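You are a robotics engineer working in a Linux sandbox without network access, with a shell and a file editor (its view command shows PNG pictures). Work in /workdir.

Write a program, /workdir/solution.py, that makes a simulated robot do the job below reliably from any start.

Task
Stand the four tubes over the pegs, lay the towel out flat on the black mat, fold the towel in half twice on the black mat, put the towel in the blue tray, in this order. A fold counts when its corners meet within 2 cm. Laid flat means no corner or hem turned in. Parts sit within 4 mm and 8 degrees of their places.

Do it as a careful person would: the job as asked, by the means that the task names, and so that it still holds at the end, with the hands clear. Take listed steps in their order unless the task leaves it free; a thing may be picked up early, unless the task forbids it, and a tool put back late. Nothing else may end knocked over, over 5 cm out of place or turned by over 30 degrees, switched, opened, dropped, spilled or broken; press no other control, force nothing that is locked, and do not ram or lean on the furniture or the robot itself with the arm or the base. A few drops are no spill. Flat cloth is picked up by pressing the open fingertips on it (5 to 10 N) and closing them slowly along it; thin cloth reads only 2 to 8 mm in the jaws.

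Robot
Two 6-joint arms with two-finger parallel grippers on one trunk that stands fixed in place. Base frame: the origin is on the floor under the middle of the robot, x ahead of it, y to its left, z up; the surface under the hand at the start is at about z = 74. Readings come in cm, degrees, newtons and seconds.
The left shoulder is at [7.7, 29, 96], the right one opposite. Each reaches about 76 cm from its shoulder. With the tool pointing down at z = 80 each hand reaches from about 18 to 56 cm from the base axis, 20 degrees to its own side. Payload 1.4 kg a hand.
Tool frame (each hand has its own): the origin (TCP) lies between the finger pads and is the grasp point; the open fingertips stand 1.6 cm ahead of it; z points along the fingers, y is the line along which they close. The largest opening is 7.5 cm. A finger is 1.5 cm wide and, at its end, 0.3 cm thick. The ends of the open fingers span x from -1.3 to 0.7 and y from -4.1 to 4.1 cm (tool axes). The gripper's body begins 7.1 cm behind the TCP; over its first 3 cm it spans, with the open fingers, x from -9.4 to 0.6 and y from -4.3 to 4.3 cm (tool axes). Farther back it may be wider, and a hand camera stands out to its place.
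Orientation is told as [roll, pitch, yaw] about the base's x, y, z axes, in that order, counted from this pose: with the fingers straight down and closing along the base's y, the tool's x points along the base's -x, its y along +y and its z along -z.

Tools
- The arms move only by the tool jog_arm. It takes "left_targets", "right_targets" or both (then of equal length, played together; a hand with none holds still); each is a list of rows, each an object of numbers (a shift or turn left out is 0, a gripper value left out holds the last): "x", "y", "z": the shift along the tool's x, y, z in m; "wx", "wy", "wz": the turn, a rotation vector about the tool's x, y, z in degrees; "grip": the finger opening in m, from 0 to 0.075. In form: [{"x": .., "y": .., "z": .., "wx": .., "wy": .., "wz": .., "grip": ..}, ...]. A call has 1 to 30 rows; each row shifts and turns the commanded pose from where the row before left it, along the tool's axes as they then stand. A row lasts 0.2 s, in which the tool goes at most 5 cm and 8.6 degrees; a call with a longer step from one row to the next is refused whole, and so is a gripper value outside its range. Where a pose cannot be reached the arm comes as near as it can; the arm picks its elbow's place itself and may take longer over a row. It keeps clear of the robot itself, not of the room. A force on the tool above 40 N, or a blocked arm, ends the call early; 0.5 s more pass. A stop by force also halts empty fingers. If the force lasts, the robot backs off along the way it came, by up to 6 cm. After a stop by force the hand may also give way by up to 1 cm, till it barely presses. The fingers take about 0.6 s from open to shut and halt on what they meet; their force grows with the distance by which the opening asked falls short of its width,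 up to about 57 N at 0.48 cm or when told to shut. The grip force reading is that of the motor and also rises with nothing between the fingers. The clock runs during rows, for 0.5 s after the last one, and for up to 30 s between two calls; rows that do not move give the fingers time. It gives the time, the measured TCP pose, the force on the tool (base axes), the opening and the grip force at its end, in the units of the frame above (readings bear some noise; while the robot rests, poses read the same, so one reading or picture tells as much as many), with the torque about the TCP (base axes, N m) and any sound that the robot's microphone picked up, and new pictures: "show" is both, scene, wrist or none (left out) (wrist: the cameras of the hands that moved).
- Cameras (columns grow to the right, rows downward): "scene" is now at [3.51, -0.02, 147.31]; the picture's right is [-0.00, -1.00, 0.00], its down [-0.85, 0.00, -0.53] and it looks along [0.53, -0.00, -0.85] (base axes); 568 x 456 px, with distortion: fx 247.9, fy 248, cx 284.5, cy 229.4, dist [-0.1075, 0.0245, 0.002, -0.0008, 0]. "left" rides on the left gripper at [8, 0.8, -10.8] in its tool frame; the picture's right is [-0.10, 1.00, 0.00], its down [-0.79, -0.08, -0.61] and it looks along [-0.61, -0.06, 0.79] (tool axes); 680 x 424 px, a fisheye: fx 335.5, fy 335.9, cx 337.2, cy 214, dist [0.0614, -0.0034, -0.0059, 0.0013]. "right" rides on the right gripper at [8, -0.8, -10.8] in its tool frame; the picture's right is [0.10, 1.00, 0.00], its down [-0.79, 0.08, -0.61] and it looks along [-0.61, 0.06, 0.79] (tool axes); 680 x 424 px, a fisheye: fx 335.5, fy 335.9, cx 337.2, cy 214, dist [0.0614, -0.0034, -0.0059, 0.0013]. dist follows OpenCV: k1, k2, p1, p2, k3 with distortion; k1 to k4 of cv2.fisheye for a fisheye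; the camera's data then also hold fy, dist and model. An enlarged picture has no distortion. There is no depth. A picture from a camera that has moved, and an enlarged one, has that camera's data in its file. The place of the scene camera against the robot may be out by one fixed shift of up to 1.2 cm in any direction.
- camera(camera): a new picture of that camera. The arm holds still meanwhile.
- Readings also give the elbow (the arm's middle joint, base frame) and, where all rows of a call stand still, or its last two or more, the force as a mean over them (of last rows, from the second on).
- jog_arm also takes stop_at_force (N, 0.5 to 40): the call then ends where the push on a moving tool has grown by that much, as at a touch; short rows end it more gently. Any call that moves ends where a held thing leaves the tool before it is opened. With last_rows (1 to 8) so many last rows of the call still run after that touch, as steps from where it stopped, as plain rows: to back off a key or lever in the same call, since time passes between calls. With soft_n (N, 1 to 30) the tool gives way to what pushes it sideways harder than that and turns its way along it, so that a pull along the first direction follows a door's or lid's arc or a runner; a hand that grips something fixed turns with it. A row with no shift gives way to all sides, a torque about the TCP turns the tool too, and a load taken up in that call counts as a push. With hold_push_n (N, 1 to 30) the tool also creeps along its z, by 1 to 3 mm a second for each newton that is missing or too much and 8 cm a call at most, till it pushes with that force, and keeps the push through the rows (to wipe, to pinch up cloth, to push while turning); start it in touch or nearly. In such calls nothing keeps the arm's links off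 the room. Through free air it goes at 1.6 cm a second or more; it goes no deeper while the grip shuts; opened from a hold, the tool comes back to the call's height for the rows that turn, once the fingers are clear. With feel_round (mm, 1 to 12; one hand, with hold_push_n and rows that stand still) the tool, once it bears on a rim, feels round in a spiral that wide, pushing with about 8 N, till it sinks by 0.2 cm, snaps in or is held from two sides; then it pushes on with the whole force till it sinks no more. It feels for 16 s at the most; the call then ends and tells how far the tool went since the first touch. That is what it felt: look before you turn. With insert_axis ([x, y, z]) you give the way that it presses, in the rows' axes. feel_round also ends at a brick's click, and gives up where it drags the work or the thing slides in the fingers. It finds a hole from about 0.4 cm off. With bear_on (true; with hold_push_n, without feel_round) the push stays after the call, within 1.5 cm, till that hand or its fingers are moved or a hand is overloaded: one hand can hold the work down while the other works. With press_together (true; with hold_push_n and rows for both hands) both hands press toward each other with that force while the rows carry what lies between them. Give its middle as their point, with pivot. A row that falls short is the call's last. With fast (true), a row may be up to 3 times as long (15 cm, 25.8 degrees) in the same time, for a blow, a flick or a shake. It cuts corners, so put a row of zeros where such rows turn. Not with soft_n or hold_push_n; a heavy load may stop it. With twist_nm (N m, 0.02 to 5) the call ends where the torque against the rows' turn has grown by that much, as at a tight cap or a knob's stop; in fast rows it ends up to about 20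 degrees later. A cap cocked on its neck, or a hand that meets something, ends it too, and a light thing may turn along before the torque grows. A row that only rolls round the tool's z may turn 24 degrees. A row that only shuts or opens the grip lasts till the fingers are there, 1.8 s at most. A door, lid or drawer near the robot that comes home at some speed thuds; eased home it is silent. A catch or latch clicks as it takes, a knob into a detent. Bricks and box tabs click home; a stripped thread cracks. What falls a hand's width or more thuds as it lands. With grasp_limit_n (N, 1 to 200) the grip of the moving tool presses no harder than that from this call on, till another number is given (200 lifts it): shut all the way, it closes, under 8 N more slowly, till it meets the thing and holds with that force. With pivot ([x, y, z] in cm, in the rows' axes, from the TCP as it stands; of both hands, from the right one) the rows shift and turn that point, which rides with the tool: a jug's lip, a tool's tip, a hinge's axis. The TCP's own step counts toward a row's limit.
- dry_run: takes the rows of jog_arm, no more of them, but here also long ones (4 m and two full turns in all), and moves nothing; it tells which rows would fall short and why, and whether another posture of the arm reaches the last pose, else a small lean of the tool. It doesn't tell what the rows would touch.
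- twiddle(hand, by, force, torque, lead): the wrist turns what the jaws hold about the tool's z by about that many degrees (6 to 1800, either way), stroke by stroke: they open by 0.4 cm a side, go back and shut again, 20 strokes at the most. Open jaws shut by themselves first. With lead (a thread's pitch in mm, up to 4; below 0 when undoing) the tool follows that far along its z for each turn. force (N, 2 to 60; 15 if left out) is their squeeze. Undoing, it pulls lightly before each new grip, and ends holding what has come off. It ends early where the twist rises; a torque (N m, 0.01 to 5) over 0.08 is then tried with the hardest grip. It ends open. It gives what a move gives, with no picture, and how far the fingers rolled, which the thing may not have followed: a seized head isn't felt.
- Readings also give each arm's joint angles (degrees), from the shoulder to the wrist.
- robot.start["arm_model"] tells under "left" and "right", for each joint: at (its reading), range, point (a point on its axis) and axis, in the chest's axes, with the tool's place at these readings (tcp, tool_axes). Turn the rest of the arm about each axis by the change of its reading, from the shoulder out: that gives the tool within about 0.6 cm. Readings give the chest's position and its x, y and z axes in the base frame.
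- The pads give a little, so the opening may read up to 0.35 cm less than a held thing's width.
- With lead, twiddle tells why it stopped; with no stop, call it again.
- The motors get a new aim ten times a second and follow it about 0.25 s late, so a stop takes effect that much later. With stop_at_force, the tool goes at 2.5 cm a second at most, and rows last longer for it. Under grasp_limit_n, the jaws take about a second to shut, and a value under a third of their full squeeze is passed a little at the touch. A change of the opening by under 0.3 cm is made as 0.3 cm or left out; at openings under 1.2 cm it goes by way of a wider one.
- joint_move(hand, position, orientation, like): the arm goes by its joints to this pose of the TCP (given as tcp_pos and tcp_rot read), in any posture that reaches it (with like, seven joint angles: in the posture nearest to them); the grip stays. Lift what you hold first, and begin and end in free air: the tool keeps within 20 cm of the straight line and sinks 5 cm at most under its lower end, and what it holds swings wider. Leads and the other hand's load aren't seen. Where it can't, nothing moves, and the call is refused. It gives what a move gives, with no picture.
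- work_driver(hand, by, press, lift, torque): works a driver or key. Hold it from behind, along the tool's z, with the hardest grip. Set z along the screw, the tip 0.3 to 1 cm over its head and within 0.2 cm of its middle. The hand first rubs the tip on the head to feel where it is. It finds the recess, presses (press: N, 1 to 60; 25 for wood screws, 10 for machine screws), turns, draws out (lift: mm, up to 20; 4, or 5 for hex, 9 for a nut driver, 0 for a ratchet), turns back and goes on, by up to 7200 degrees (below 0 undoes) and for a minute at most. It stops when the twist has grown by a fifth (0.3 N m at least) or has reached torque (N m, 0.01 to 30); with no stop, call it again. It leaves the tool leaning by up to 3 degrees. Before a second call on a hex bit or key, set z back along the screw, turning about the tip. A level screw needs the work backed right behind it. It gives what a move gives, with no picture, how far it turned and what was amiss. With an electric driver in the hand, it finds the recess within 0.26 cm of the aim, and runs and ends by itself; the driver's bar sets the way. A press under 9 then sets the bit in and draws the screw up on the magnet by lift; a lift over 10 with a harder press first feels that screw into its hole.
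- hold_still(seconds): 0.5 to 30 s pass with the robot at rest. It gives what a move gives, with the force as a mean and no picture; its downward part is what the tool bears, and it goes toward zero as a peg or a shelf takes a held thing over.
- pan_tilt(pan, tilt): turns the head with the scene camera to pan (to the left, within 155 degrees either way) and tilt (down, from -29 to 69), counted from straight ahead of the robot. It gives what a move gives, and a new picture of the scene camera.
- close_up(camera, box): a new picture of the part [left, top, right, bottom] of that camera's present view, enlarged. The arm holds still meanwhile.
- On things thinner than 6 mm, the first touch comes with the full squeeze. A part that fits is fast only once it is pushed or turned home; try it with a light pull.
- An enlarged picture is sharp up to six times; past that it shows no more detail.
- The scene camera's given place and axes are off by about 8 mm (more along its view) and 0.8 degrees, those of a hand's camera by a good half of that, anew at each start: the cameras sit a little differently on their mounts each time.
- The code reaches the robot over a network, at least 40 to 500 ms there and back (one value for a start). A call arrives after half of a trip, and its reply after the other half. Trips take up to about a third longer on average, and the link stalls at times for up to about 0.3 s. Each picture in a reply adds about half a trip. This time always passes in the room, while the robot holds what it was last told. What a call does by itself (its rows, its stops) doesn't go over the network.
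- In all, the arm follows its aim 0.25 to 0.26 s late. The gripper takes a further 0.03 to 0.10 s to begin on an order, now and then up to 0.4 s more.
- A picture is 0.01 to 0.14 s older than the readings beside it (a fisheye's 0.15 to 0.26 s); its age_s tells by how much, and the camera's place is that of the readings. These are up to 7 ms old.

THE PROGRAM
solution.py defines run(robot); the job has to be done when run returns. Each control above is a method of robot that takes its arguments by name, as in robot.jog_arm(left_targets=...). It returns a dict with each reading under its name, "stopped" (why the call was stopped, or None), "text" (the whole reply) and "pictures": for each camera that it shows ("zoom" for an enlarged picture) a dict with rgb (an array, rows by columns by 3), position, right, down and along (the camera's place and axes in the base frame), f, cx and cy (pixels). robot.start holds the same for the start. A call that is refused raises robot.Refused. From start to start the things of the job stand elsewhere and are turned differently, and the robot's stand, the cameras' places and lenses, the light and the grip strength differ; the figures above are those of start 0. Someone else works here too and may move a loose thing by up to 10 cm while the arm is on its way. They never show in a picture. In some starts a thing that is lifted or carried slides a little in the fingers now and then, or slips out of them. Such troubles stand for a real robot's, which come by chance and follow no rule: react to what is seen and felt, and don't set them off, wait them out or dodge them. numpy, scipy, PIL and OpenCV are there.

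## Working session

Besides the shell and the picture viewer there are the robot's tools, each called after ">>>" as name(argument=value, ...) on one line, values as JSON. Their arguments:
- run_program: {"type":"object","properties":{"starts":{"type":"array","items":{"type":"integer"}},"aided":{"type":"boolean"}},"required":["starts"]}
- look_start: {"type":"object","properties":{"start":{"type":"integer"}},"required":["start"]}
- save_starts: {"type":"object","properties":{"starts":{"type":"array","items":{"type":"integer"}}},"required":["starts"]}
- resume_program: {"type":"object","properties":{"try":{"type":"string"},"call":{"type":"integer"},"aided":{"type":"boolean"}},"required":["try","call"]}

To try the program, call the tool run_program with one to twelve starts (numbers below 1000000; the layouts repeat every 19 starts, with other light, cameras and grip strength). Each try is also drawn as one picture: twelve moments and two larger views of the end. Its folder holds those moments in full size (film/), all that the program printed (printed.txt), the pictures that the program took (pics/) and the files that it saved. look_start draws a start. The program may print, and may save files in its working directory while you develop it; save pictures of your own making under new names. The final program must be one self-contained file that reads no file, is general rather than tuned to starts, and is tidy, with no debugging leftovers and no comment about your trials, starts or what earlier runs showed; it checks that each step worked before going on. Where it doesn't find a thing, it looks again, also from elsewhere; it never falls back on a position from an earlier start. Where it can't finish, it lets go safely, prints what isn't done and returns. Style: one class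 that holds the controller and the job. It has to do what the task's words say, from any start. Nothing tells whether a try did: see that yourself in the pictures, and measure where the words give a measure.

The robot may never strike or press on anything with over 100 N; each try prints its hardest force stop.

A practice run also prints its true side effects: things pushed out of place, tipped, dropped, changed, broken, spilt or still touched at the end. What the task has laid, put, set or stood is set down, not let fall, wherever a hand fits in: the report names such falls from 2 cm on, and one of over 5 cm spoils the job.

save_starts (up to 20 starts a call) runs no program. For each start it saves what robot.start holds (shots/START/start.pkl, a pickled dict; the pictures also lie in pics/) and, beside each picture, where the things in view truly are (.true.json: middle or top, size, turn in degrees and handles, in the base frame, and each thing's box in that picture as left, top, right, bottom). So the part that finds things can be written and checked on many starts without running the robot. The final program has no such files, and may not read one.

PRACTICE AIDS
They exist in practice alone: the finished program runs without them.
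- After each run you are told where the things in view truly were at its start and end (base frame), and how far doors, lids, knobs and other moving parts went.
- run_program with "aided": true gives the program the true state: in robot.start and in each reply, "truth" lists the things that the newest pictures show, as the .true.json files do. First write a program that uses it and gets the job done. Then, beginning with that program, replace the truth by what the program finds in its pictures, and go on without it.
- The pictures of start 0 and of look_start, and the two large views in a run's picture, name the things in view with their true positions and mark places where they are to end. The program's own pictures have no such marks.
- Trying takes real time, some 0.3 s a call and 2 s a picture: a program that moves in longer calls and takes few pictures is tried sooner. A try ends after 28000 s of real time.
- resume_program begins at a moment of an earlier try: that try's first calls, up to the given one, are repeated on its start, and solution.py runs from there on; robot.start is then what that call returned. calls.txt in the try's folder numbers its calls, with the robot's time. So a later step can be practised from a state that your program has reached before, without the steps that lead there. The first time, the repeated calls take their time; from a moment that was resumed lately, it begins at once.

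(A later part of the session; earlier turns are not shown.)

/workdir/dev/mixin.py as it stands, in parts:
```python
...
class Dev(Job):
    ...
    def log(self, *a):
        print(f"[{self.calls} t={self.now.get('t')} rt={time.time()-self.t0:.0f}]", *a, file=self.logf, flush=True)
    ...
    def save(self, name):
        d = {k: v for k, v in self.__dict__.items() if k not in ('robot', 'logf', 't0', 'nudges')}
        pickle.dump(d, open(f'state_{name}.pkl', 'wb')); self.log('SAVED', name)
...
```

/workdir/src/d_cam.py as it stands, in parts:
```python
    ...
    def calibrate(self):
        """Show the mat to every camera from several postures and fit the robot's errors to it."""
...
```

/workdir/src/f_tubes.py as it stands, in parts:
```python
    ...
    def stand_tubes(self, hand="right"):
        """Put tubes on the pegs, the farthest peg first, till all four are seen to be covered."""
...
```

```bash
cd /workdir; cat src/f_tubes.py dev/mixin.py dev/build.sh
```

```text
    # ---------------------------------------------------------- handling the tubes

    def tube_grip(self, hand, tube, peg):
        """How to hold a tube so that there is room both where it stands and at its peg.

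        Gives a cost, how high the tube is gripped, and the tool's axes at both places.
        """
        height, lean, heading = np.meshgrid((3.8, 4.5, 5.2), range(-30, 66, 5), range(-120, 121, 10), indexing="ij")
        frames, costs = self.axes(heading, lean), []
        for foot in (tube, peg):
            bearing, low = self.bearing(hand, foot), foot + height[..., None] * UP
            room = np.minimum(self.room(hand, (low, frames)), self.room(hand, (low + 6 * UP + 0.5 * self.level(bearing), frames)))
            costs.append(0.1 * np.abs(heading - bearing) + 0.15 * np.abs(lean - 25) + 3 * height + 20 * np.maximum(ROOM - room, 0))
        total = costs[0].min(-1) + costs[1].min(-1)
        best = np.unravel_index(total.argmin(), total.shape)
        return total[best], height[best][0], *(frames[best][cost[best].argmin()] for cost in costs)

    def wrist_look(self, hand, foot, height):
        """An enlarged picture, from the hand, of what stands that high on a point."""
        return self.close_look(self.look(hand), foot + np.stack(self.every((-2.5, 2.5), (-2.5, 2.5), (-0.5, height)), -1))

    def holds_tube(self, hand):
        return abs(self.now[hand + "_width"] - 2 * TUBE[0, 1]) < 0.5

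    def held_tube(self, hand):
        """Foot and axis of the tube in the hand."""
        p, frame = self.pose(hand)
        return p + frame @ self.tube[0], frame @ self.tube[1]

    def note_tube(self, hand, foot, axis):
        p, frame = self.pose(hand)
        self.tube = (foot - p) @ frame, axis @ frame

    def review_tube(self, hand, view):
        """See how the tube sits in the fingers now: it may have slid."""
        foot, axis = self.held_tube(hand)
        fits = [self.fit_tube(view, foot - slid * axis, axis, (0.3, 0.3, 1, 2, 2)) for slid in (0, 1.2, 2.4, -1.2)]
        if any(fits):
            self.note_tube(hand, *max(filter(None, fits), key=lambda fit: fit[2])[:2])

    def upright(self, foot, frame):
        """The pose, near the given axes, that stands the held tube on a point."""
        frame = Rotation.align_vectors([UP], [frame @ self.tube[1]])[0].as_matrix() @ frame
        return foot - frame @ self.tube[0], frame

    def take_tube(self, hand, foot, height, frame):
        """Look at a tube from the hand and grip it; True if it is then held."""
        self.sweep({hand: (foot + 15 * UP, frame)}, grip=5)
        self.move(hand, (foot + 11 * UP, frame))
        fit = self.fit_tube(self.wrist_look(hand, foot, 7), foot, doubt=(0.5, 0.5, 0.5, 0.01, 0.01))
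        if fit is None or fit[2] < 0.2:
            return False
        for above, step in ((9, 2), (height, 1.2)):
            self.move(hand, (fit[0] + above * UP, frame), step=step)
            self.settle(hand)
        self.grip({hand: 0})
        self.note_tube(hand, fit[0], UP)
        self.tube[0][1] = 0
        return self.holds_tube(hand)

    def carry_tube(self, hand, foot, frame):
        """Lift the held tube over all that stands on the table and bring it above a point."""
        top = max(obstacle[3] for obstacle in self.obstacles) + 2.5
        self.move(hand, self.upright(np.r_[self.held_tube(hand)[0][:2], top], self.aim(hand)[1]), step=2)
        self.sweep({hand: self.upright(np.r_[foot[:2], top], frame)})

    def seat_tube(self, hand, peg, frame):
        """Line the held tube up with a peg and lower it; True if it then stands on the drainer."""
        for _ in range(3):
            self.move(hand, self.upright(peg + 6 * UP, frame), step=1.2)
            self.settle(hand, within=0.3)
            view = self.wrist_look(hand, peg, 14)
            peg = self.fit_peg(view, peg, (1, 1, 1, 0.01, 0.01))
            if peg is None:
                return False
            self.review_tube(hand, view)
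            self.move(hand, self.upright(peg + 4.7 * UP, frame), step=0.6)
            self.settle(hand, within=0.15)
            self.move(hand, self.upright(peg + 2.5 * UP, frame), self.upright(peg - 0.4 * UP, frame), step=0.6)
            self.review_tube(hand, self.wrist_look(hand, peg, 9))
            off = self.held_tube(hand)[0] - peg
            if off[2] < 1.6 and self.length(off[:2]) < 1.5:
                return True
        return False

    def leave_tube(self, hand):
        """Open the fingers and take them up off the tube."""
        p, frame = self.aim(hand)
        self.grip({hand: 4.2})
        self.move(hand, (p + 7 * UP, frame), step=1.5)
        self.tube = None

    def move_tube(self, hand, tube, peg, height, taking, setting):
        """Stand a tube over a peg, or, failing that, back where it was."""
        try:
            if self.take_tube(hand, tube, height, taking):
                self.carry_tube(hand, peg, setting)
                if self.seat_tube(hand, peg, setting):
                    self.leave_tube(hand)
        except Blocked as trouble:
            print("with a tube:", trouble)
        if self.holds_tube(hand):
            self.carry_tube(hand, tube, taking)
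            self.move(hand, self.upright(tube + 2 * UP, taking), step=2)
            self.move(hand, self.upright(tube - 0.5 * UP, taking), step=0.7)
        if self.tube is not None:
            self.leave_tube(hand)

    def stand_tubes(self, hand="right"):
        """Put tubes on the pegs, the farthest peg first, till all four are seen to be covered."""
        self.squeeze([hand], 15)
        for _ in range(12):
            self.park(hand)
            bench = self.see_tubes()
            if bench["covered"] < 4 and not (bench["pegs"] and bench["tubes"]):
                p, frame = self.parked(hand)
                self.sweep({hand: (p - 12 * LEFT, frame)})
                self.call("hold_still", seconds=0.5)
                bench = self.see_tubes()
            if bench["covered"] == 4:
                self.squeeze([hand], 200)
                return
            if bench["pegs"] and bench["tubes"]:
                peg = max(bench["pegs"], key=lambda peg: self.length(peg - ARM_BASE[hand]))
                grips = [(*self.tube_grip(hand, tube, peg), tube) for tube in bench["tubes"]]
                _, *grip, tube = min(grips, key=lambda grip: grip[0] - 0.05 * grip[-1][0])
                self.move_tube(hand, tube, peg, *grip)
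        raise Unfinished("not all of the tubes stand over pegs")

import pickle, time, sys, os
np.set_printoptions(precision=2, suppress=True, linewidth=200)
class Dev(Job):
    def __init__(self, robot):
        super().__init__(robot); self.calls = 0; self.t0 = time.time(); self.logf = open('log.txt', 'w'); self.tag = ''
        os.makedirs('v', exist_ok=True)
    def log(self, *a):
        print(f"[{self.calls} t={self.now.get('t')} rt={time.time()-self.t0:.0f}]", *a, file=self.logf, flush=True)
    def call(self, tool, **kw):
        r = super().call(tool, **kw); self.calls += 1
        known = ('left_', 'right_', 'chest', 'head pan', 'left joints', 'right joints')
        odd = {k: v for k, v in r.items() if not k.startswith(known) and k not in ('t', 'text', 'pictures', 'truth', 'taken', 'stops so far') and v}
        if odd: self.log('ODD', tool, odd)
        return r
    def look(self, camera, box=None):
        v = super().look(camera, box)
        d = {k: x for k, x in v.items() if k != 'rgb'}; d['truth'] = self.now.get('truth'); d['mat'] = self.mat; d['gain'] = self.gains[camera]
        d['hands'] = {h: self.pose(h) for h in HANDS}; d['widths'] = {h: self.now.get(h + '_width') for h in HANDS}
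        name = f'v/{self.calls:04d}_{camera}' + ('' if box is None else '_z')
        pickle.dump(d, open(name + '.pkl', 'wb')); cv2.imwrite(name + '.png', np.round(v['rgb'] / d['gain'])[:, :, ::-1].astype(np.uint8)); self.last = v['name'] = name
        return v
    def say(self, h, tag=''):
        p, R = self.pose(h); g, G = self.aim(h)
        self.log(tag, h, 'tip', self.tip(h), 'err', p - g, 'z', R[:, 2], 'x', R[:, 0], 'F', np.array(self.now[h + '_contact_force']), 'w', self.now[h + '_width'], 'g', self.now[h + '_gripper_force'])
    def save(self, name):
        d = {k: v for k, v in self.__dict__.items() if k not in ('robot', 'logf', 't0', 'nudges')}
        pickle.dump(d, open(f'state_{name}.pkl', 'wb')); self.log('SAVED', name)
    def restore(self, run, name):
        self.__dict__.update(pickle.load(open(f'/workdir/runs/{run}/state_{name}.pkl', 'rb')))
        self.now.update(self.robot.start)
        if isinstance(self.obstacles, dict): self.obstacles = list(self.obstacles.values())
    def truth(self, name):
        return [t for t in (self.now.get('truth') or []) if t['name'] == name]
    def cal(self, p):
        T = np.array(self.mat_true)
        return (np.asarray(p, float) - T) @ self.turn([0, 0, self.mat[2]]).T + [self.mat[0], self.mat[1], MAT_Z]
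    def corners_true(self):
        t = self.truth('towel')
        if self.truth('black mat'): self.mat_true = self.truth('black mat')[0]['top']
        return (self.cal(t[0]['own_corners']), t[0]['lies_open']) if t else (None, None)
    def note(self, tag):
        c, o = self.corners_true()
        self.log('shot', self.last, tag, '[[]]' if c is None else c.round(1).tolist(), o or 0, None if c is None else np.linalg.norm(c - np.roll(c, -1, 0), axis=1))
    def shot(self, pts, tag):
        v = self.close_look(self.overview, pts); self.note(tag); return v
    def see_towel(self, tag=None):
        plan = super().see_towel(); self.note(tag or self.tag or 'see')
        self.log('corners', [(c['tip'][:2].round(1).tolist(), round(c['doubt'], 1), round(c['missing'], 1)) for c in plan['corners']])
        return plan
    def pinch(self, holds, **kw):
        ok = super().pinch(holds, **kw)
        for h in holds: self.say(h, f'PINCH {ok} room {holds[h]["room"]:.1f} at {holds[h]["tip"]}')
        return ok
    def mark(self, tag, top=None, *a):
        self.log('MARK', tag, *a, *([(self.tip(h) - H['tip']) @ np.c_[H['inward'], UP] for h, H in top.items()] if tag == 'shut' else []))
        if tag == 'shut' and getattr(self, 'wrist', 0):
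            for h in top: self.look(h, [240, 110, 440, 235])
        if tag == 'hung': self.shot(top + np.array([[0, 22, 6], [0, -22, 6], [-4, -22, -29], [-4, 22, -29]]), 'hung')
    @property
    def no(self): return int(os.getcwd().split('start')[-1])
    @property
    def run_no(self): return int(os.getcwd().split('/')[-1][:3])
    def true_scene(self):
        self.look('scene'); self.corners_true(); self.see_tubes()
    def see_tubes(self):
        b = super().see_tubes(); self.log('BENCH', b['covered'], len(b['pegs']), [t[:2].round(1).tolist() for t in b['tubes']]); return b
    def move_tube(self, hand, tube, peg, height, A, B):
        self.log('PLAN', tube, peg, height, 'lean', round(np.degrees(np.arcsin(-A[2, 0]))), 'heads', [round(float(self.heading(F[:, 1]) - 90)) for F in (A, B)], 'rooms', self.room(hand, (tube + height * UP, A)).round(1), self.room(hand, (peg + height * UP, B)).round(1))
        super().move_tube(hand, tube, peg, height, A, B)
    def review_tube(self, hand, view):
        a = self.tube; super().review_tube(hand, view); self.log('REVIEW', a[0], self.tube[0] - a[0], self.tube[1] - a[1], 'foot', self.held_tube(hand)[0], 'err', self.pose(hand)[0] - self.aim(hand)[0])
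    def fit_peg(self, view, foot, *a):
        g = super().fit_peg(view, foot, *a)
        if a: self.log('PEG', g if g is None else g - foot)
        return g
    def fit_tube(self, view, foot, axis=UP, doubt=(1, 1, .01, .01, .01)):
        g = super().fit_tube(view, foot, axis, doubt)
        if doubt[2] == 0.5: self.log('TUBE', g and (g[0] - foot, g[2]))
        return g
def run(robot):
    j = Dev(robot)
    try: main(j)
    except Exception as e:
        import traceback; j.log('CRASH', traceback.format_exc()); print('CRASH', repr(e)[:80])
#!/bin/bash
# usage: build.sh experiment.py
cd /workdir; cat src/*.py dev/mixin.py $1 > solution.py; python3 -m py_compile solution.py; rm -rf __pycache__
```

```bash
cd /workdir; cat > dev/e27.py <<'EOF'
def main(j):
    j.calibrate(); j.save('cal')
    j.stand_tubes(); j.log('TUBES DONE'); j.save('tubes')
EOF
dev/build.sh dev/e27.py; cat src/g_cloth_see.py src/h_cloth.py dev/fold_lib.py
```

```text
    # ------------------------------------------------------------ seeing the towel

    def plan_view(self, view, middle, half, z=MAT_Z):
        """A picture laid onto the level z as seen from above: rows along x, columns along y."""
        x, y = (middle[i] + np.arange(-half[i], half[i], CELL) for i in (0, 1))
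        grid = np.stack([*np.meshgrid(x, y, indexing="ij"), np.full((len(x), len(y)), z)], -1)
        rgb = cv2.remap(view["rgb"], self.project(view, grid).astype(np.float32), None, cv2.INTER_CUBIC)
        return rgb, grid

    def cloth(self, rgb, dark):
        """Where a picture in which the mat is that dark shows the towel's white or red, and how red it is."""
        light, over_red, over_blue = self.tints(rgb, 0.8)
        pale = (light > 1.8 * dark) & (over_red + over_blue < 0.22) & (over_blue > -0.2) & (over_red < 0.12)
        red = (over_red < -0.15) & (over_blue < 0.25) & (light * np.exp(-over_red) > 1.4 * dark)
        cloth = ndimage.binary_fill_holes(ndimage.binary_closing(ndimage.binary_opening(pale | red), iterations=2))
        white = np.percentile(-over_red[cloth], 30) if cloth.any() else 0
        return cloth, np.where(cloth, -over_red - white, 0)

    @staticmethod
    def sample(plan, image, points):
        """The values that an image of a plan view has at points."""
        cells = (np.asarray(points)[..., :2] - plan["grid"][0, 0, :2]) / CELL
        return ndimage.map_coordinates(image, np.moveaxis(cells, -1, 0), order=1, output=float)

    def towel_plan(self, view):
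        """The towel on the mat as seen from above."""
        rgb, grid = self.plan_view(view, self.mat[:2], self.mat[3:] + 4, MAT_Z + 0.3)
        cloth, red = self.cloth(rgb, np.percentile(rgb[50:-50, 50:-50, 1], 25) + 4)
        cloth = self.largest(cloth)
        inside = CELL * (ndimage.distance_transform_edt(cloth) - ndimage.distance_transform_edt(~cloth))
        return dict(rgb=rgb, grid=grid, cloth=cloth, red=red * cloth, inside=inside)

    def crossings(self, plan):
        """The crossings of the red stripes: each one's point and the headings of its two stripes."""
        red = ndimage.gaussian_filter(plan["red"], 0.15 / CELL)
        peaks = (red == ndimage.maximum_filter(red, round(1.5 / CELL))) & (red > 0.45)
        headings = np.arange(0, 180, 3)
        arms = np.r_[-1.5:-0.6:0.2, 0.7:1.6:0.2][:, None, None] * self.level(headings)
        square = np.abs(np.abs(headings[:, None] - headings) - 90)
        found = []
        for point in plan["grid"][peaks]:
            stripe = np.minimum(self.sample(plan, plan["red"], point + arms), 0.3).mean(0)
            pair = np.argmax(np.where(square < 35, stripe[:, None] + stripe - 2e-5 * square ** 2, -1))
            found.append((point, headings[list(divmod(pair, len(headings)))]))
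        return found

    def corners(self, plan):
        """The towel's corners that lie open on the mat, told from the ends of folds by their stripes.

        Each has its tip, the directions of its two edges, a doubt, and how much of the tip is missing.
        """
        steps = np.arange(0, 5, 0.05)
        found = []
        for point, headings in self.crossings(plan):
            for signs in itertools.product((1, -1), repeat=2):
                edges = self.level(headings) * np.array(signs)[:, None]
                outside = self.sample(plan, plan["inside"], point - steps[:, None, None] * edges) < 0
                hems = np.where(outside.any(0), steps[outside.argmax(0)], 9)
                tip = point - hems @ edges
                rim = self.sample(plan, plan["inside"], tip + np.arange(1, 6)[:, None, None] * edges)
                missing = -self.sample(plan, plan["inside"], [tip])[0]
                doubt = (3 * np.abs(hems - np.clip(hems, *HEM)).sum() + 2 * max(3.6 - hems.sum(), 0)
                         + 2 * abs(edges[0] @ edges[1]) + 3 * np.minimum(np.abs(rim), 1).mean() + max(missing, 0))
                if doubt < 3:
                    found.append(dict(tip=tip, edges=edges[np.argsort(hems)], doubt=doubt, missing=missing, hems=np.sort(hems)))
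        found.sort(key=lambda corner: corner["doubt"])
        return [corner for i, corner in enumerate(found)
                if all(self.length(corner["tip"] - better["tip"]) > 2 for better in found[:i])]

    def farthest(self, plan, direction):
        """The towel's farthest point in a direction, told like a corner."""
        points = plan["grid"][plan["cloth"]]
        tip = points[np.argmax(points @ direction)]
        inward = self.heading(points[self.length(points - tip) < 3.5].mean(0) - tip)
        return dict(tip=tip, edges=self.level(inward + np.array([45, -45])), doubt=4, missing=0)

    def see_towel(self):
        """A new look at the mat: its plan view, with the towel's open corners."""
        plan = self.towel_plan(self.close_look(self.overview, self.mat_corners(grow=4)))
        return dict(plan, corners=self.corners(plan))

    # ---------------------------------------------------------- handling the towel

    def corner_hold(self, hand, corner, toward=None, other=None, style=(1.2, 1.2, 3.5, 0)):
        """How to pinch a corner, with one fingertip on the cloth and one just beside it.

        toward is the direction of the edge that is to be stretched between the hands, if that is known.
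        """
        beside, deeper, opening, kind = style
        edges = corner["edges"] if toward is None else corner["edges"][np.argsort(-corner["edges"] @ toward)]
        middle = self.heading(edges.sum(0))
        off, flip, lean = self.every(range(-45, 46, 15), (90, -90), range(-30, 61, 10))
        inward, frames = self.level(middle + off), self.axes(middle + off + flip, lean)
        tips = np.r_[corner["tip"][:2], MAT_Z] + beside * edges.sum(0) + (deeper - opening / 2) * inward
        cost = 0.3 * np.abs(lean - 10) - 5 * self.level(middle + off + flip) @ self.level(self.bearing(hand, tips[0]))
        if toward is None:
            cost += 0.3 * np.abs(off)
        elif kind == 0:
            cost += 20 * inward @ edges[0] + 30 * (frames[..., 0] @ (edges[0] - edges[1]) > 0)
        else:
            cost += 20 * inward @ edges[1] + 30 * (frames[..., 0] @ (edges[0] - edges[1]) > 0)
        i, room = self.best(hand, [tips, tips + 7 * UP], frames, cost, other)
        lifted = self.turn(90 * np.cross(UP, inward[i]))
        tab = None if toward is None else edges @ lifted.T @ frames[i]
        return dict(tip=tips[i], frame=frames[i], room=room, tab=tab, opening=opening, inward=inward[i], off=off[i])

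    def pinch(self, holds, force=10):
        """Press the open fingertips down, close them slowly and lift a little.

        True if all hands then hold cloth.
        """
        def above(height):
            return {hand: self.at_tip(hold["tip"] + height * UP, hold["frame"]) for hand, hold in holds.items()}

        opening = max(hold["opening"] for hold in holds.values())
        self.sweep(above(7), grip=opening)
        self.glide({hand: [pose] for hand, pose in above(1.2).items()}, step=2.5)
        self.settle(*holds, within=0.25, tries=3)
        self.glide({hand: [pose] for hand, pose in above(0).items()}, step=0.7)
        self.follow({hand: [self.goal[hand]] for hand in holds}, press=force)
        self.squeeze(holds, 7.5)
        self.grip(dict.fromkeys(holds, 0))
        self.squeeze(holds, 200)
        self.mark("shut", holds)
        self.tabs.update({hand: hold["tab"] for hand, hold in holds.items()})
        self.glide({hand: [self.at_tip(self.tip(hand) + 2 * UP, hold["frame"])] for hand, hold in holds.items()}, step=1.5)
        return all(self.holding(hand) for hand in holds)

    def holding(self, hand):
        return 0.05 < self.now[hand + "_width"] < 2

    def sheet_axes(self, hand, along, away):
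        """Tool axes with which the held edge leaves the jaws in one direction and the cloth in the other."""
        tab = self.tabs.get(hand)
        if tab is None:
            tab = np.array([[0, -SIDE[hand] * 0.87, 0.5], [0, SIDE[hand] * 0.5, 0.87]])
        return Rotation.align_vectors([along, away], tab)[0].as_matrix()

    def carry(self, ways, tilts, step=3.5):
        """Lead the fingertips through points (hand: list), the cloth leaving the jaws tilted that far ahead."""
        poses = {}
        for hand, tips in ways.items():
            poses[hand], frame = [], self.aim(hand)[1]
            for tip, tilt in zip(tips, np.broadcast_to(tilts, len(tips))):
                wanted = self.sheet_axes(hand, -SIDE[hand] * LEFT, self.about(1, -tilt) @ -UP)
                poses[hand].append(self.easy(hand, tip, wanted, frame))
                frame = poses[hand][-1][1]
        self.glide(poses, step)

    def span(self):
        return self.length(self.tip("left") - self.tip("right"))

    def abreast(self, middles, width):
        """Ways for both hands, that far apart, about a way of the middle between them."""
        return {hand: np.array(middles) + SIDE[hand] * width / 2 * LEFT for hand in HANDS}

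    def stretch(self, middle, width):
        """Draw the hands apart from a width till the cloth between them is taut, and give its length."""
        while width - self.span() < 1.2 and width < 44:
            width += 2
            self.carry(self.abreast([middle], width), 20, step=1)
        return self.span()

    def home(self):
        """Where the middle of the spread towel's near edge belongs."""
        return np.array([np.clip(41, self.mat[0] - 4, self.mat[0] + 4) - TOWEL[1] / 2, self.mat[1] + 1.5, MAT_Z])

    def hang(self):
        """Lift the cloth that both hands hold clear of the mat, stretch it, and give the length between them."""
        width = np.clip(self.span() - 3, 17, 27)
        top = self.home() + [24, 0, TOWEL[0] + 4]
        self.carry({hand: [self.tip(hand) + 14 * UP, way[0]] for hand, way in self.abreast([top], width).items()}, (0, 20))
        return self.stretch(top, width)

    def lay(self, width, depth):
        """Fling the hanging cloth, which is that wide and deep, onto the mat toward the robot."""
        near = self.home() - (depth - TOWEL[1]) / 2 * AHEAD + AHEAD
        near[0] = max(near[0], 27)
        top = near + [depth + 3, 0, depth + 4]
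        self.carry(self.abreast([top], width), 20)
        self.call("hold_still", seconds=0.5)
        self.mark("hung", top, width)
        way = near + np.array([[0.9, 0, 1.03], [0.62, 0, 0.75], [0.32, 0, 0.38], [0.05, 0, 0.11]]) * [depth + 3, 0, depth]
        self.carry(self.abreast(way, width), 30, step=FLING)
        self.carry(self.abreast([near + 2 * UP], width), 40, step=1.5)

    def trail(self, hand):
        """Let the cloth hang from one hand and fling it onto the mat toward that hand's side."""
        middle = np.array([min(self.mat[0] + 2, 45), self.mat[1], MAT_Z])
        way = middle + np.array([[0, -12, 38], [0, -9, 35], [0, 0, 26], [0, 10, 16], [0, 19, 8]]) * [1, SIDE[hand], 1]
        self.tabs[hand] = None
        self.carry({hand: [np.r_[self.tip(hand)[:2], way[0, 2] - 6], way[0]]}, 30)
        self.call("hold_still", seconds=0.5)
        self.carry({hand: way[1:]}, 30, step=FLING)

    def let_go(self, *hands, away=-AHEAD):
        """Open the fingers, slip them off the cloth's edge and park."""
        self.grip(dict.fromkeys(hands, 3.0))
        ways = {}
        for hand in hands:
            p, frame = self.aim(hand)
            tip = p + frame @ FINGERTIP
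            ways[hand] = [self.at_tip(tip + away + 2.5 * UP, frame), self.easy(hand, tip + 12 * UP, frame)]
            self.tabs.pop(hand, None)
        self.glide(ways, step=2.5)
        self.park(*hands)

    def tips(self, plan):
        """The open corners, and the other points that stick out."""
        found = list(plan["corners"])
        for direction in self.level(np.arange(0, 360, 45)):
            tip = self.farthest(plan, direction)
            if all(self.length(tip["tip"] - known["tip"]) > 4 for known in found):
                found.append(tip)
        return found

    def pair(self, plan, **style):
        """Holds for both hands at the two tips that promise most: best the ends of a long edge."""
        pairs = []
        for left, right in itertools.permutations(self.tips(plan), 2):
            apart, toward = self.length(right["tip"] - left["tip"]), self.unit(right["tip"] - left["tip"])
            edge = min((left["edges"] @ toward).max(), (-right["edges"] @ toward).max()) > 0.87
            cost = (left["doubt"] + right["doubt"] - 2 * edge - 3 * edge * (abs(apart - TOWEL[0]) < 4)
                    + 0.3 * max(22 - apart, 0) + toward[1] - 0.02 * (left["tip"][0] + right["tip"][0]))
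            if apart > 15 and toward[1] < 0.3:
                pairs.append((cost, left, right, toward if edge else None))
        for _, left, right, toward in sorted(pairs, key=lambda pair: pair[0]):
            first = self.corner_hold("left", left, toward, **style)
            second = self.corner_hold("right", right, None if toward is None else -toward,
                                      self.at_tip(first["tip"], first["frame"]), **style)
            if min(first["room"], second["room"]) > 0.5:
                return {"left": first, "right": second}
        return None

    def mark(self, *a):
        pass

def edge_hold(j,hand,point,inward,deep=2.5,opening=3.5,dip=1.5,other=None):
    off,flip,lean=j.every(range(-20,21,10),(90,-90),range(-30,61,10))
    hd=j.heading(inward)+off; U=j.level(hd); F=j.axes(hd+flip,lean)
    F=Rotation.from_rotvec(-dip*np.cross(UP,U),degrees=True).as_matrix()@F
    tips=np.r_[point[:2],MAT_Z]+(deep-opening/2)*U
    cost=0.3*np.abs(lean)+np.abs(off)-5*j.level(hd+flip)@j.level(j.bearing(hand,tips[0]))
    i,room=j.best(hand,[tips,tips+7*UP],F,cost,other)
    j.log('hold',hand,off[i],flip[i],lean[i],room)
    return dict(tip=tips[i],frame=F[i],room=room,tab=None,opening=opening,inward=U[i])
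def fold_over(j,holds,ends,shape,step=2.0):
    ways={}
    for h,H in holds.items():
        a,b=H['tip'],ends[h]; L=j.length(b-a); axis=np.cross(j.unit(b-a),UP); F=H['frame']; ways[h]=[]
        for s,z,t in shape:
            ways[h].append(j.easy(h,a+s*(b-a)+max(z*L,1.2)*UP,j.turn(-t*axis)@H['frame'],F)); F=ways[h][-1][1]
    j.glide(ways,step); j.settle(*holds)
    for h in holds: j.say(h,'end')
def release(j,holds,back,low=0.7,far=3.5):
    j.grip(dict.fromkeys(holds,1.5)); ways={}
    for h in holds:
        p,F=j.aim(h); t=p+F@FINGERTIP; t[2]=MAT_Z; ways[h]=[]
        for s,z in ((0.7,low+0.2),(far/2,low),(far,low),(far+0.5,3),(far-1,10)):
            ways[h].append(j.easy(h,t+s*back+z*UP,F)); F=ways[h][-1][1]
    j.glide({h:w[:4] for h,w in ways.items()},1.0); j.glide({h:w[4:] for h,w in ways.items()}); j.park(*holds)
def in_tool(j,hands,tag):
    if j.wrist:
        for h in hands: j.look(h,[277,140,397,215])
    j.look('scene'); C=j.corners_true()[0]
    for h in hands:
        t=j.tip(h); c=C[np.argmin(j.length(C-t))]; j.log('TAB',tag,h,(c-t)@j.pose(h)[1],j.now[h+'_width'],j.now[h+'_gripper_force'])

def anchor(j,h,p,other=None):
    hd,ln=j.every(j.bearing(h,p)+np.arange(-60,61,20),range(0,41,10)); F=j.axes(hd,ln)
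    F=F[j.best(h,[p,p+8*UP],F,0.3*abs(ln-20)+0.1*abs(hd-j.bearing(h,p)),other)[0]]
    j.sweep({h:j.at_tip(p+7*UP,F)},grip=0); j.move(h,j.at_tip(p+1.5*UP,F)); j.move(h,j.at_tip(p+0.2*UP,F),step=0.8); j.follow({h:[j.goal[h]]},press=12)
    return F
```

```bash
cd /workdir; cat dev/e21.py; echo ------; cat dev/e23.py; echo ------; cat dev/e24.py; echo -----; cat dev/e26.py
```

```text
def heap(j):
    h='left'; c,_=j.corners_true(); mid=j.cal(j.truth('towel')[0]['centre'])
    ex=j.unit((c[2]-c[1])*[1,1,0]); ey=np.cross(UP,ex); a,b=[(-4,-2),(-1,4),(-4,-4)][j.no%3]; t=mid+a*ex+b*ey
    hd,ln=j.every(j.bearing(h,t)+np.array([0,-20,20]),range(0,61,10)); F=j.axes(hd,ln); t[2]=75
    R=F[j.best(h,[t,t+10*UP],F,0.3*ln+0.1*abs(hd-hd[0]))[0]]
    for z in (76.4,75.6,74.8):
        t[2]=z
        if z>76: j.sweep({h:j.at_tip(t+9*UP,R)},grip=2.5)
        j.move(h,j.at_tip(t+2.5*UP,R),step=2,grip=2.5); j.settle(h); j.move(h,j.at_tip(t,R),step=1.5)
        j.grip({h:0}); j.say(h,f'shut {z}')
        if j.now['left_width']>0.13: break
    j.move(h,j.at_tip(t+10*UP,R))
STYLES=[(1.0,0.8,3.0,0),(1.2,1.3,3.5,0),(1.2,1.8,2.4,0),(1.2,1.2,3.5,1)]
def main(j):
    j.calibrate(); j.true_scene(); j.save('cal'); heap(j); n=0
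    for it in range(9):
        try:
            held=[h for h in HANDS if j.holding(h)]; style=(1.3,1.3,4.0,0)
            if len(held)==1:
                h=held[0]; o=OTHER[h]
                if o in j.tabs: j.let_go(o)
                j.trail(h); plan=j.see_towel('trail'); j.save(f'trail{it}')
                c=min(j.tips(plan),key=lambda c:c['doubt']+0.4*SIDE[h]*c['tip'][1]); holds={o:j.corner_hold(o,c,None,j.aim(h),style)}
            else:
                plan=j.see_towel('lay'); j.save(f'lay{it}')
                if it>1: style=STYLES[(j.no+n)%4]; n+=1
                holds=j.pair(plan,style=style)
            j.log('STYLE',style,[h['off'] for h in holds.values()],[h['tab'] is not None for h in holds.values()])
            if not j.pinch(holds):
                j.let_go(*holds,away=0*UP); continue
            w=j.hang(); j.lay(w-0.3,TOWEL[1] if w>27 or len(holds)==1 else TOWEL[0]); j.save(f'laid{it}')
            j.let_go(*HANDS)
        except Blocked as e:
            j.log('BLOCKED',e,[j.now[h+'_width'] for h in HANDS])
            if all(map(j.holding,HANDS)) or not any(map(j.holding,HANDS)): j.let_go(*HANDS)
    j.see_towel('lay'); j.save('end')
------
def edge_hold(j,hand,point,inward,deep=2.5,opening=3.5,dip=1.5,other=None):
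    off,flip,lean=j.every(range(-20,21,10),(90,-90),range(-30,61,10))
    hd=j.heading(inward)+off; U=j.level(hd); F=j.axes(hd+flip,lean)
    F=Rotation.from_rotvec(-dip*np.cross(UP,U),degrees=True).as_matrix()@F
    tips=np.r_[point[:2],MAT_Z]+(deep-opening/2)*U
    cost=0.3*np.abs(lean)+np.abs(off)-5*j.level(hd+flip)@j.level(j.bearing(hand,tips[0]))
    i,room=j.best(hand,[tips,tips+7*UP],F,cost,other)
    j.log('hold',hand,off[i],flip[i],lean[i],room)
    return dict(tip=tips[i],frame=F[i],room=room,tab=None,opening=opening)
def fold_over(j,holds,ends,shape,step=2.0):
    ways={}
    for h,H in holds.items():
        a,b=H['tip'],ends[h]; L=j.length(b-a); axis=np.cross(j.unit(b-a),UP); F=H['frame']; ways[h]=[]
        for s,z,t in shape:
            ways[h].append(j.easy(h,a+s*(b-a)+max(z*L,1.2)*UP,j.turn(-t*axis)@H['frame'],F)); F=ways[h][-1][1]
    j.glide(ways,step); j.settle(*holds)
    for h in holds: j.say(h,'end')
def release(j,holds,back):
    j.grip(dict.fromkeys(holds,2.0)); ways={}
    for h in holds:
        p,F=j.aim(h); t=p+F@FINGERTIP
        ways[h]=[j.at_tip(t+2*back+1.5*UP,F),j.easy(h,t+2*back+10*UP,F)]
    j.glide(ways,1.5); j.park(*holds)
def main(j):
    j.restore('036_start65','lay2'); j.wrist=1
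    plan=j.see_towel('a'); C=sorted(j.corners_true()[0]*[1,1,0]+MAT_Z*UP,key=lambda p:p[0]); j.log(C)
    near=dict(zip(('right','left'),sorted(C[:2],key=lambda p:p[1]))); far=dict(zip(('right','left'),sorted(C[2:],key=lambda p:p[1])))
    u=j.unit(near['left']+near['right']-far['left']-far['right']); w=j.unit(far['right']-far['left'])
    holds={h:edge_hold(j,h,far[h]+SIDE[h]*1.5*w,u) for h in HANDS}
    j.pinch(holds); j.mark('shut',holds)
    mid=(near['left']+near['right'])/2; span=holds['left']['tip']-holds['right']['tip']; d=j.unit(near['left']-near['right'])*j.length(span)
    ends={h:np.r_[(mid+SIDE[h]*d/2-1.5*u)[:2],MAT_Z] for h in HANDS}
    fold_over(j,holds,ends,[(0.1,0.15,-10),(0.3,0.33,0),(0.5,0.4,10),(0.75,0.27,25),(0.95,0.12,30),(1,0,30)])
    j.mark('shut',holds); j.see_towel('held'); j.save('held')
    release(j,holds,u); j.see_towel('fold1'); j.save('fold1')
------
def edge_hold(j,hand,point,inward,deep=2.5,opening=3.5,dip=1.5,other=None):
    off,flip,lean=j.every(range(-20,21,10),(90,-90),range(-30,61,10))
    hd=j.heading(inward)+off; U=j.level(hd); F=j.axes(hd+flip,lean)
    F=Rotation.from_rotvec(-dip*np.cross(UP,U),degrees=True).as_matrix()@F
    tips=np.r_[point[:2],MAT_Z]+(deep-opening/2)*U
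    cost=0.3*np.abs(lean)+np.abs(off)-5*j.level(hd+flip)@j.level(j.bearing(hand,tips[0]))
    i,room=j.best(hand,[tips,tips+7*UP],F,cost,other)
    j.log('hold',hand,off[i],flip[i],lean[i],room)
    return dict(tip=tips[i],frame=F[i],room=room,tab=None,opening=opening,inward=U[i])
def fold_over(j,holds,ends,shape,step=2.0):
    ways={}
    for h,H in holds.items():
        a,b=H['tip'],ends[h]; L=j.length(b-a); axis=np.cross(j.unit(b-a),UP); F=H['frame']; ways[h]=[]
        for s,z,t in shape:
            ways[h].append(j.easy(h,a+s*(b-a)+max(z*L,1.2)*UP,j.turn(-t*axis)@H['frame'],F)); F=ways[h][-1][1]
    j.glide(ways,step); j.settle(*holds)
    for h in holds: j.say(h,'end')
def release(j,holds,back,low=0.7,far=3.5):
    j.grip(dict.fromkeys(holds,1.5)); ways={}
    for h in holds:
        p,F=j.aim(h); t=p+F@FINGERTIP; t[2]=MAT_Z; ways[h]=[]
        for s,z in ((0.7,low+0.2),(far/2,low),(far,low),(far+0.5,3),(far-1,10)):
            ways[h].append(j.easy(h,t+s*back+z*UP,F)); F=ways[h][-1][1]
    j.glide({h:w[:4] for h,w in ways.items()},1.0); j.glide({h:w[4:] for h,w in ways.items()}); j.park(*holds)
def in_tool(j,hands,tag):
    if j.wrist:
        for h in hands: j.look(h,[277,140,397,215])
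    j.look('scene'); C=j.corners_true()[0]
    for h in hands:
        t=j.tip(h); c=C[np.argmin(j.length(C-t))]; j.log('TAB',tag,h,(c-t)@j.pose(h)[1],j.now[h+'_width'],j.now[h+'_gripper_force'])

def anchor(j,h,p,other=None):
    hd,ln=j.every(j.bearing(h,p)+np.arange(-60,61,20),range(0,41,10)); F=j.axes(hd,ln)
    F=F[j.best(h,[p,p+8*UP],F,0.3*abs(ln-20)+0.1*abs(hd-j.bearing(h,p)),other)[0]]
    j.sweep({h:j.at_tip(p+7*UP,F)},grip=0); j.move(h,j.at_tip(p+1.5*UP,F)); j.move(h,j.at_tip(p+0.2*UP,F),step=0.8); j.follow({h:[j.goal[h]]},press=12)
    return F

def main(j):
    j.restore('043_start65','fold1'); j.wrist=1
    plan=j.see_towel('a'); P=plan['grid'][plan['cloth']]
    def end(s):
        Q=P[s*P[:,1]>np.max(s*P[:,1])-3]; x=Q[:,0].max()-9; Q=Q[abs(Q[:,0]-x)<2]; return np.array([x,s*np.percentile(s*Q[:,1],99),MAT_Z])
    a,b=end(-1),end(1); u=j.unit(b-a); j.log(a,b); h='right'
    holds={h:edge_hold(j,h,a,u,deep=3.2,opening=4.2)}
    p=a+0.7*(b-a)+2*AHEAD; F=anchor(j,'left',p)
    j.pinch(holds); in_tool(j,holds,'lift'); j.move('left',j.at_tip(p+8*UP,F)); j.park('left'); j.save('pinched')
    fold_over(j,holds,{h:b-2.5*u},[(0.1,0.15,-10),(0.3,0.35,0),(0.5,0.42,5),(0.75,0.29,10),(0.95,0.14,10),(1,0.05,10)])
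    j.mark('shut',holds); j.see_towel('held'); j.save('held')
    release(j,holds,u,low=1.1); j.see_towel('fold2'); j.save('fold2')
-----
def edge_hold(j,hand,point,inward,deep=2.5,opening=3.5,dip=1.5,other=None):
    off,flip,lean=j.every(range(-20,21,10),(90,-90),range(-30,61,10))
    hd=j.heading(inward)+off; U=j.level(hd); F=j.axes(hd+flip,lean)
    F=Rotation.from_rotvec(-dip*np.cross(UP,U),degrees=True).as_matrix()@F
    tips=np.r_[point[:2],MAT_Z]+(deep-opening/2)*U
    cost=0.3*np.abs(lean)+np.abs(off)-5*j.level(hd+flip)@j.level(j.bearing(hand,tips[0]))
    i,room=j.best(hand,[tips,tips+7*UP],F,cost,other)
    j.log('hold',hand,off[i],flip[i],lean[i],room)
    return dict(tip=tips[i],frame=F[i],room=room,tab=None,opening=opening,inward=U[i])
def fold_over(j,holds,ends,shape,step=2.0):
    ways={}
    for h,H in holds.items():
        a,b=H['tip'],ends[h]; L=j.length(b-a); axis=np.cross(j.unit(b-a),UP); F=H['frame']; ways[h]=[]
        for s,z,t in shape:
            ways[h].append(j.easy(h,a+s*(b-a)+max(z*L,1.2)*UP,j.turn(-t*axis)@H['frame'],F)); F=ways[h][-1][1]
    j.glide(ways,step); j.settle(*holds)
    for h in holds: j.say(h,'end')
def release(j,holds,back,low=0.7,far=3.5):
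    j.grip(dict.fromkeys(holds,1.5)); ways={}
    for h in holds:
        p,F=j.aim(h); t=p+F@FINGERTIP; t[2]=MAT_Z; ways[h]=[]
        for s,z in ((0.7,low+0.2),(far/2,low),(far,low),(far+0.5,3),(far-1,10)):
            ways[h].append(j.easy(h,t+s*back+z*UP,F)); F=ways[h][-1][1]
    j.glide({h:w[:4] for h,w in ways.items()},1.0); j.glide({h:w[4:] for h,w in ways.items()}); j.park(*holds)
def in_tool(j,hands,tag):
    if j.wrist:
        for h in hands: j.look(h,[277,140,397,215])
    j.look('scene'); C=j.corners_true()[0]
    for h in hands:
        t=j.tip(h); c=C[np.argmin(j.length(C-t))]; j.log('TAB',tag,h,(c-t)@j.pose(h)[1],j.now[h+'_width'],j.now[h+'_gripper_force'])

def anchor(j,h,p,other=None):
    hd,ln=j.every(j.bearing(h,p)+np.arange(-60,61,20),range(0,41,10)); F=j.axes(hd,ln)
    F=F[j.best(h,[p,p+8*UP],F,0.3*abs(ln-20)+0.1*abs(hd-j.bearing(h,p)),other)[0]]
    j.sweep({h:j.at_tip(p+7*UP,F)},grip=0); j.move(h,j.at_tip(p+1.5*UP,F)); j.move(h,j.at_tip(p+0.2*UP,F),step=0.8); j.follow({h:[j.goal[h]]},press=12)
    return F
def main(j):
    j.restore('054_start65','fold2'); j.wrist=1; h='right'
    plan=j.see_towel('a'); P=plan['grid'][plan['cloth']]; x=(P[:,0].max()+P[:,0].min())/2
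    Q=P[abs(P[:,0]-x)<2]; a=np.array([x,Q[:,1].min(),MAT_Z]); b=np.array([x,Q[:,1].max(),MAT_Z]); j.log(a,b)
    mode=j.run_no-60; p=b-5*LEFT
    if mode==0:
        tilt=66; w=3.5; F=j.axes(0,0,tilt); low=F[:,1]*-np.sign(F[2,1]); at=lambda p:j.at_tip(p-(w/2+0.15)*low,F)
        G=anchor(j,'left',p,at(a))
        j.sweep({h:at(a-2*LEFT+7*UP)},grip=w); j.move(h,at(a-2*LEFT+1.2*UP),step=2.5); j.settle(h); j.move(h,at(a-2*LEFT+0.1*UP),step=0.5)
        j.log('lowtip',j.tip(h)+(w/2+.15)*low-a); j.say(h,'under')
        j.follow({h:[j.joints_for(h,at(a+s*LEFT+0.1*UP)) for s in np.arange(-2,3.1,0.5)]},press=1); j.say(h,'under'); j.look(h,[240,110,440,235])
        j.log('lowtip',j.tip(h)+(w/2+.15)*low-a)
        j.grip({h:0}); j.say(h,'shut'); j.look(h,[240,110,440,235]); tilts=(35,10)
    else:
        holds={h:edge_hold(j,h,a,LEFT,deep=1.6,opening=3.0,dip=7)}; holds[h]['tip']+=0.3*UP
        G=anchor(j,'left',p,j.at_tip(holds[h]['tip'],holds[h]['frame'])); j.pinch(holds); in_tool(j,holds,'lift'); tilts=(0,0)
    j.move('left',j.at_tip(p+8*UP,G)); j.park('left')
    t=j.tip(h); t[2]=MAT_Z
    j.move(h,j.at_tip(t+[0,-3,4],j.axes(0,0,tilts[0])),j.at_tip(t+[0,-10,5],j.axes(0,0,tilts[1])),step=1.5); j.see_towel('drag'); F=j.axes(0,0,0)
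    j.move(h,j.at_tip(t+[0,-14,1.2],F),step=1.5); j.grip({h:3}); j.move(h,j.at_tip(t+[0,-16,3],F),j.at_tip(t+[0,-15,8],F),step=1.5); j.park(h)
    j.see_towel('end'); j.save('end')
```

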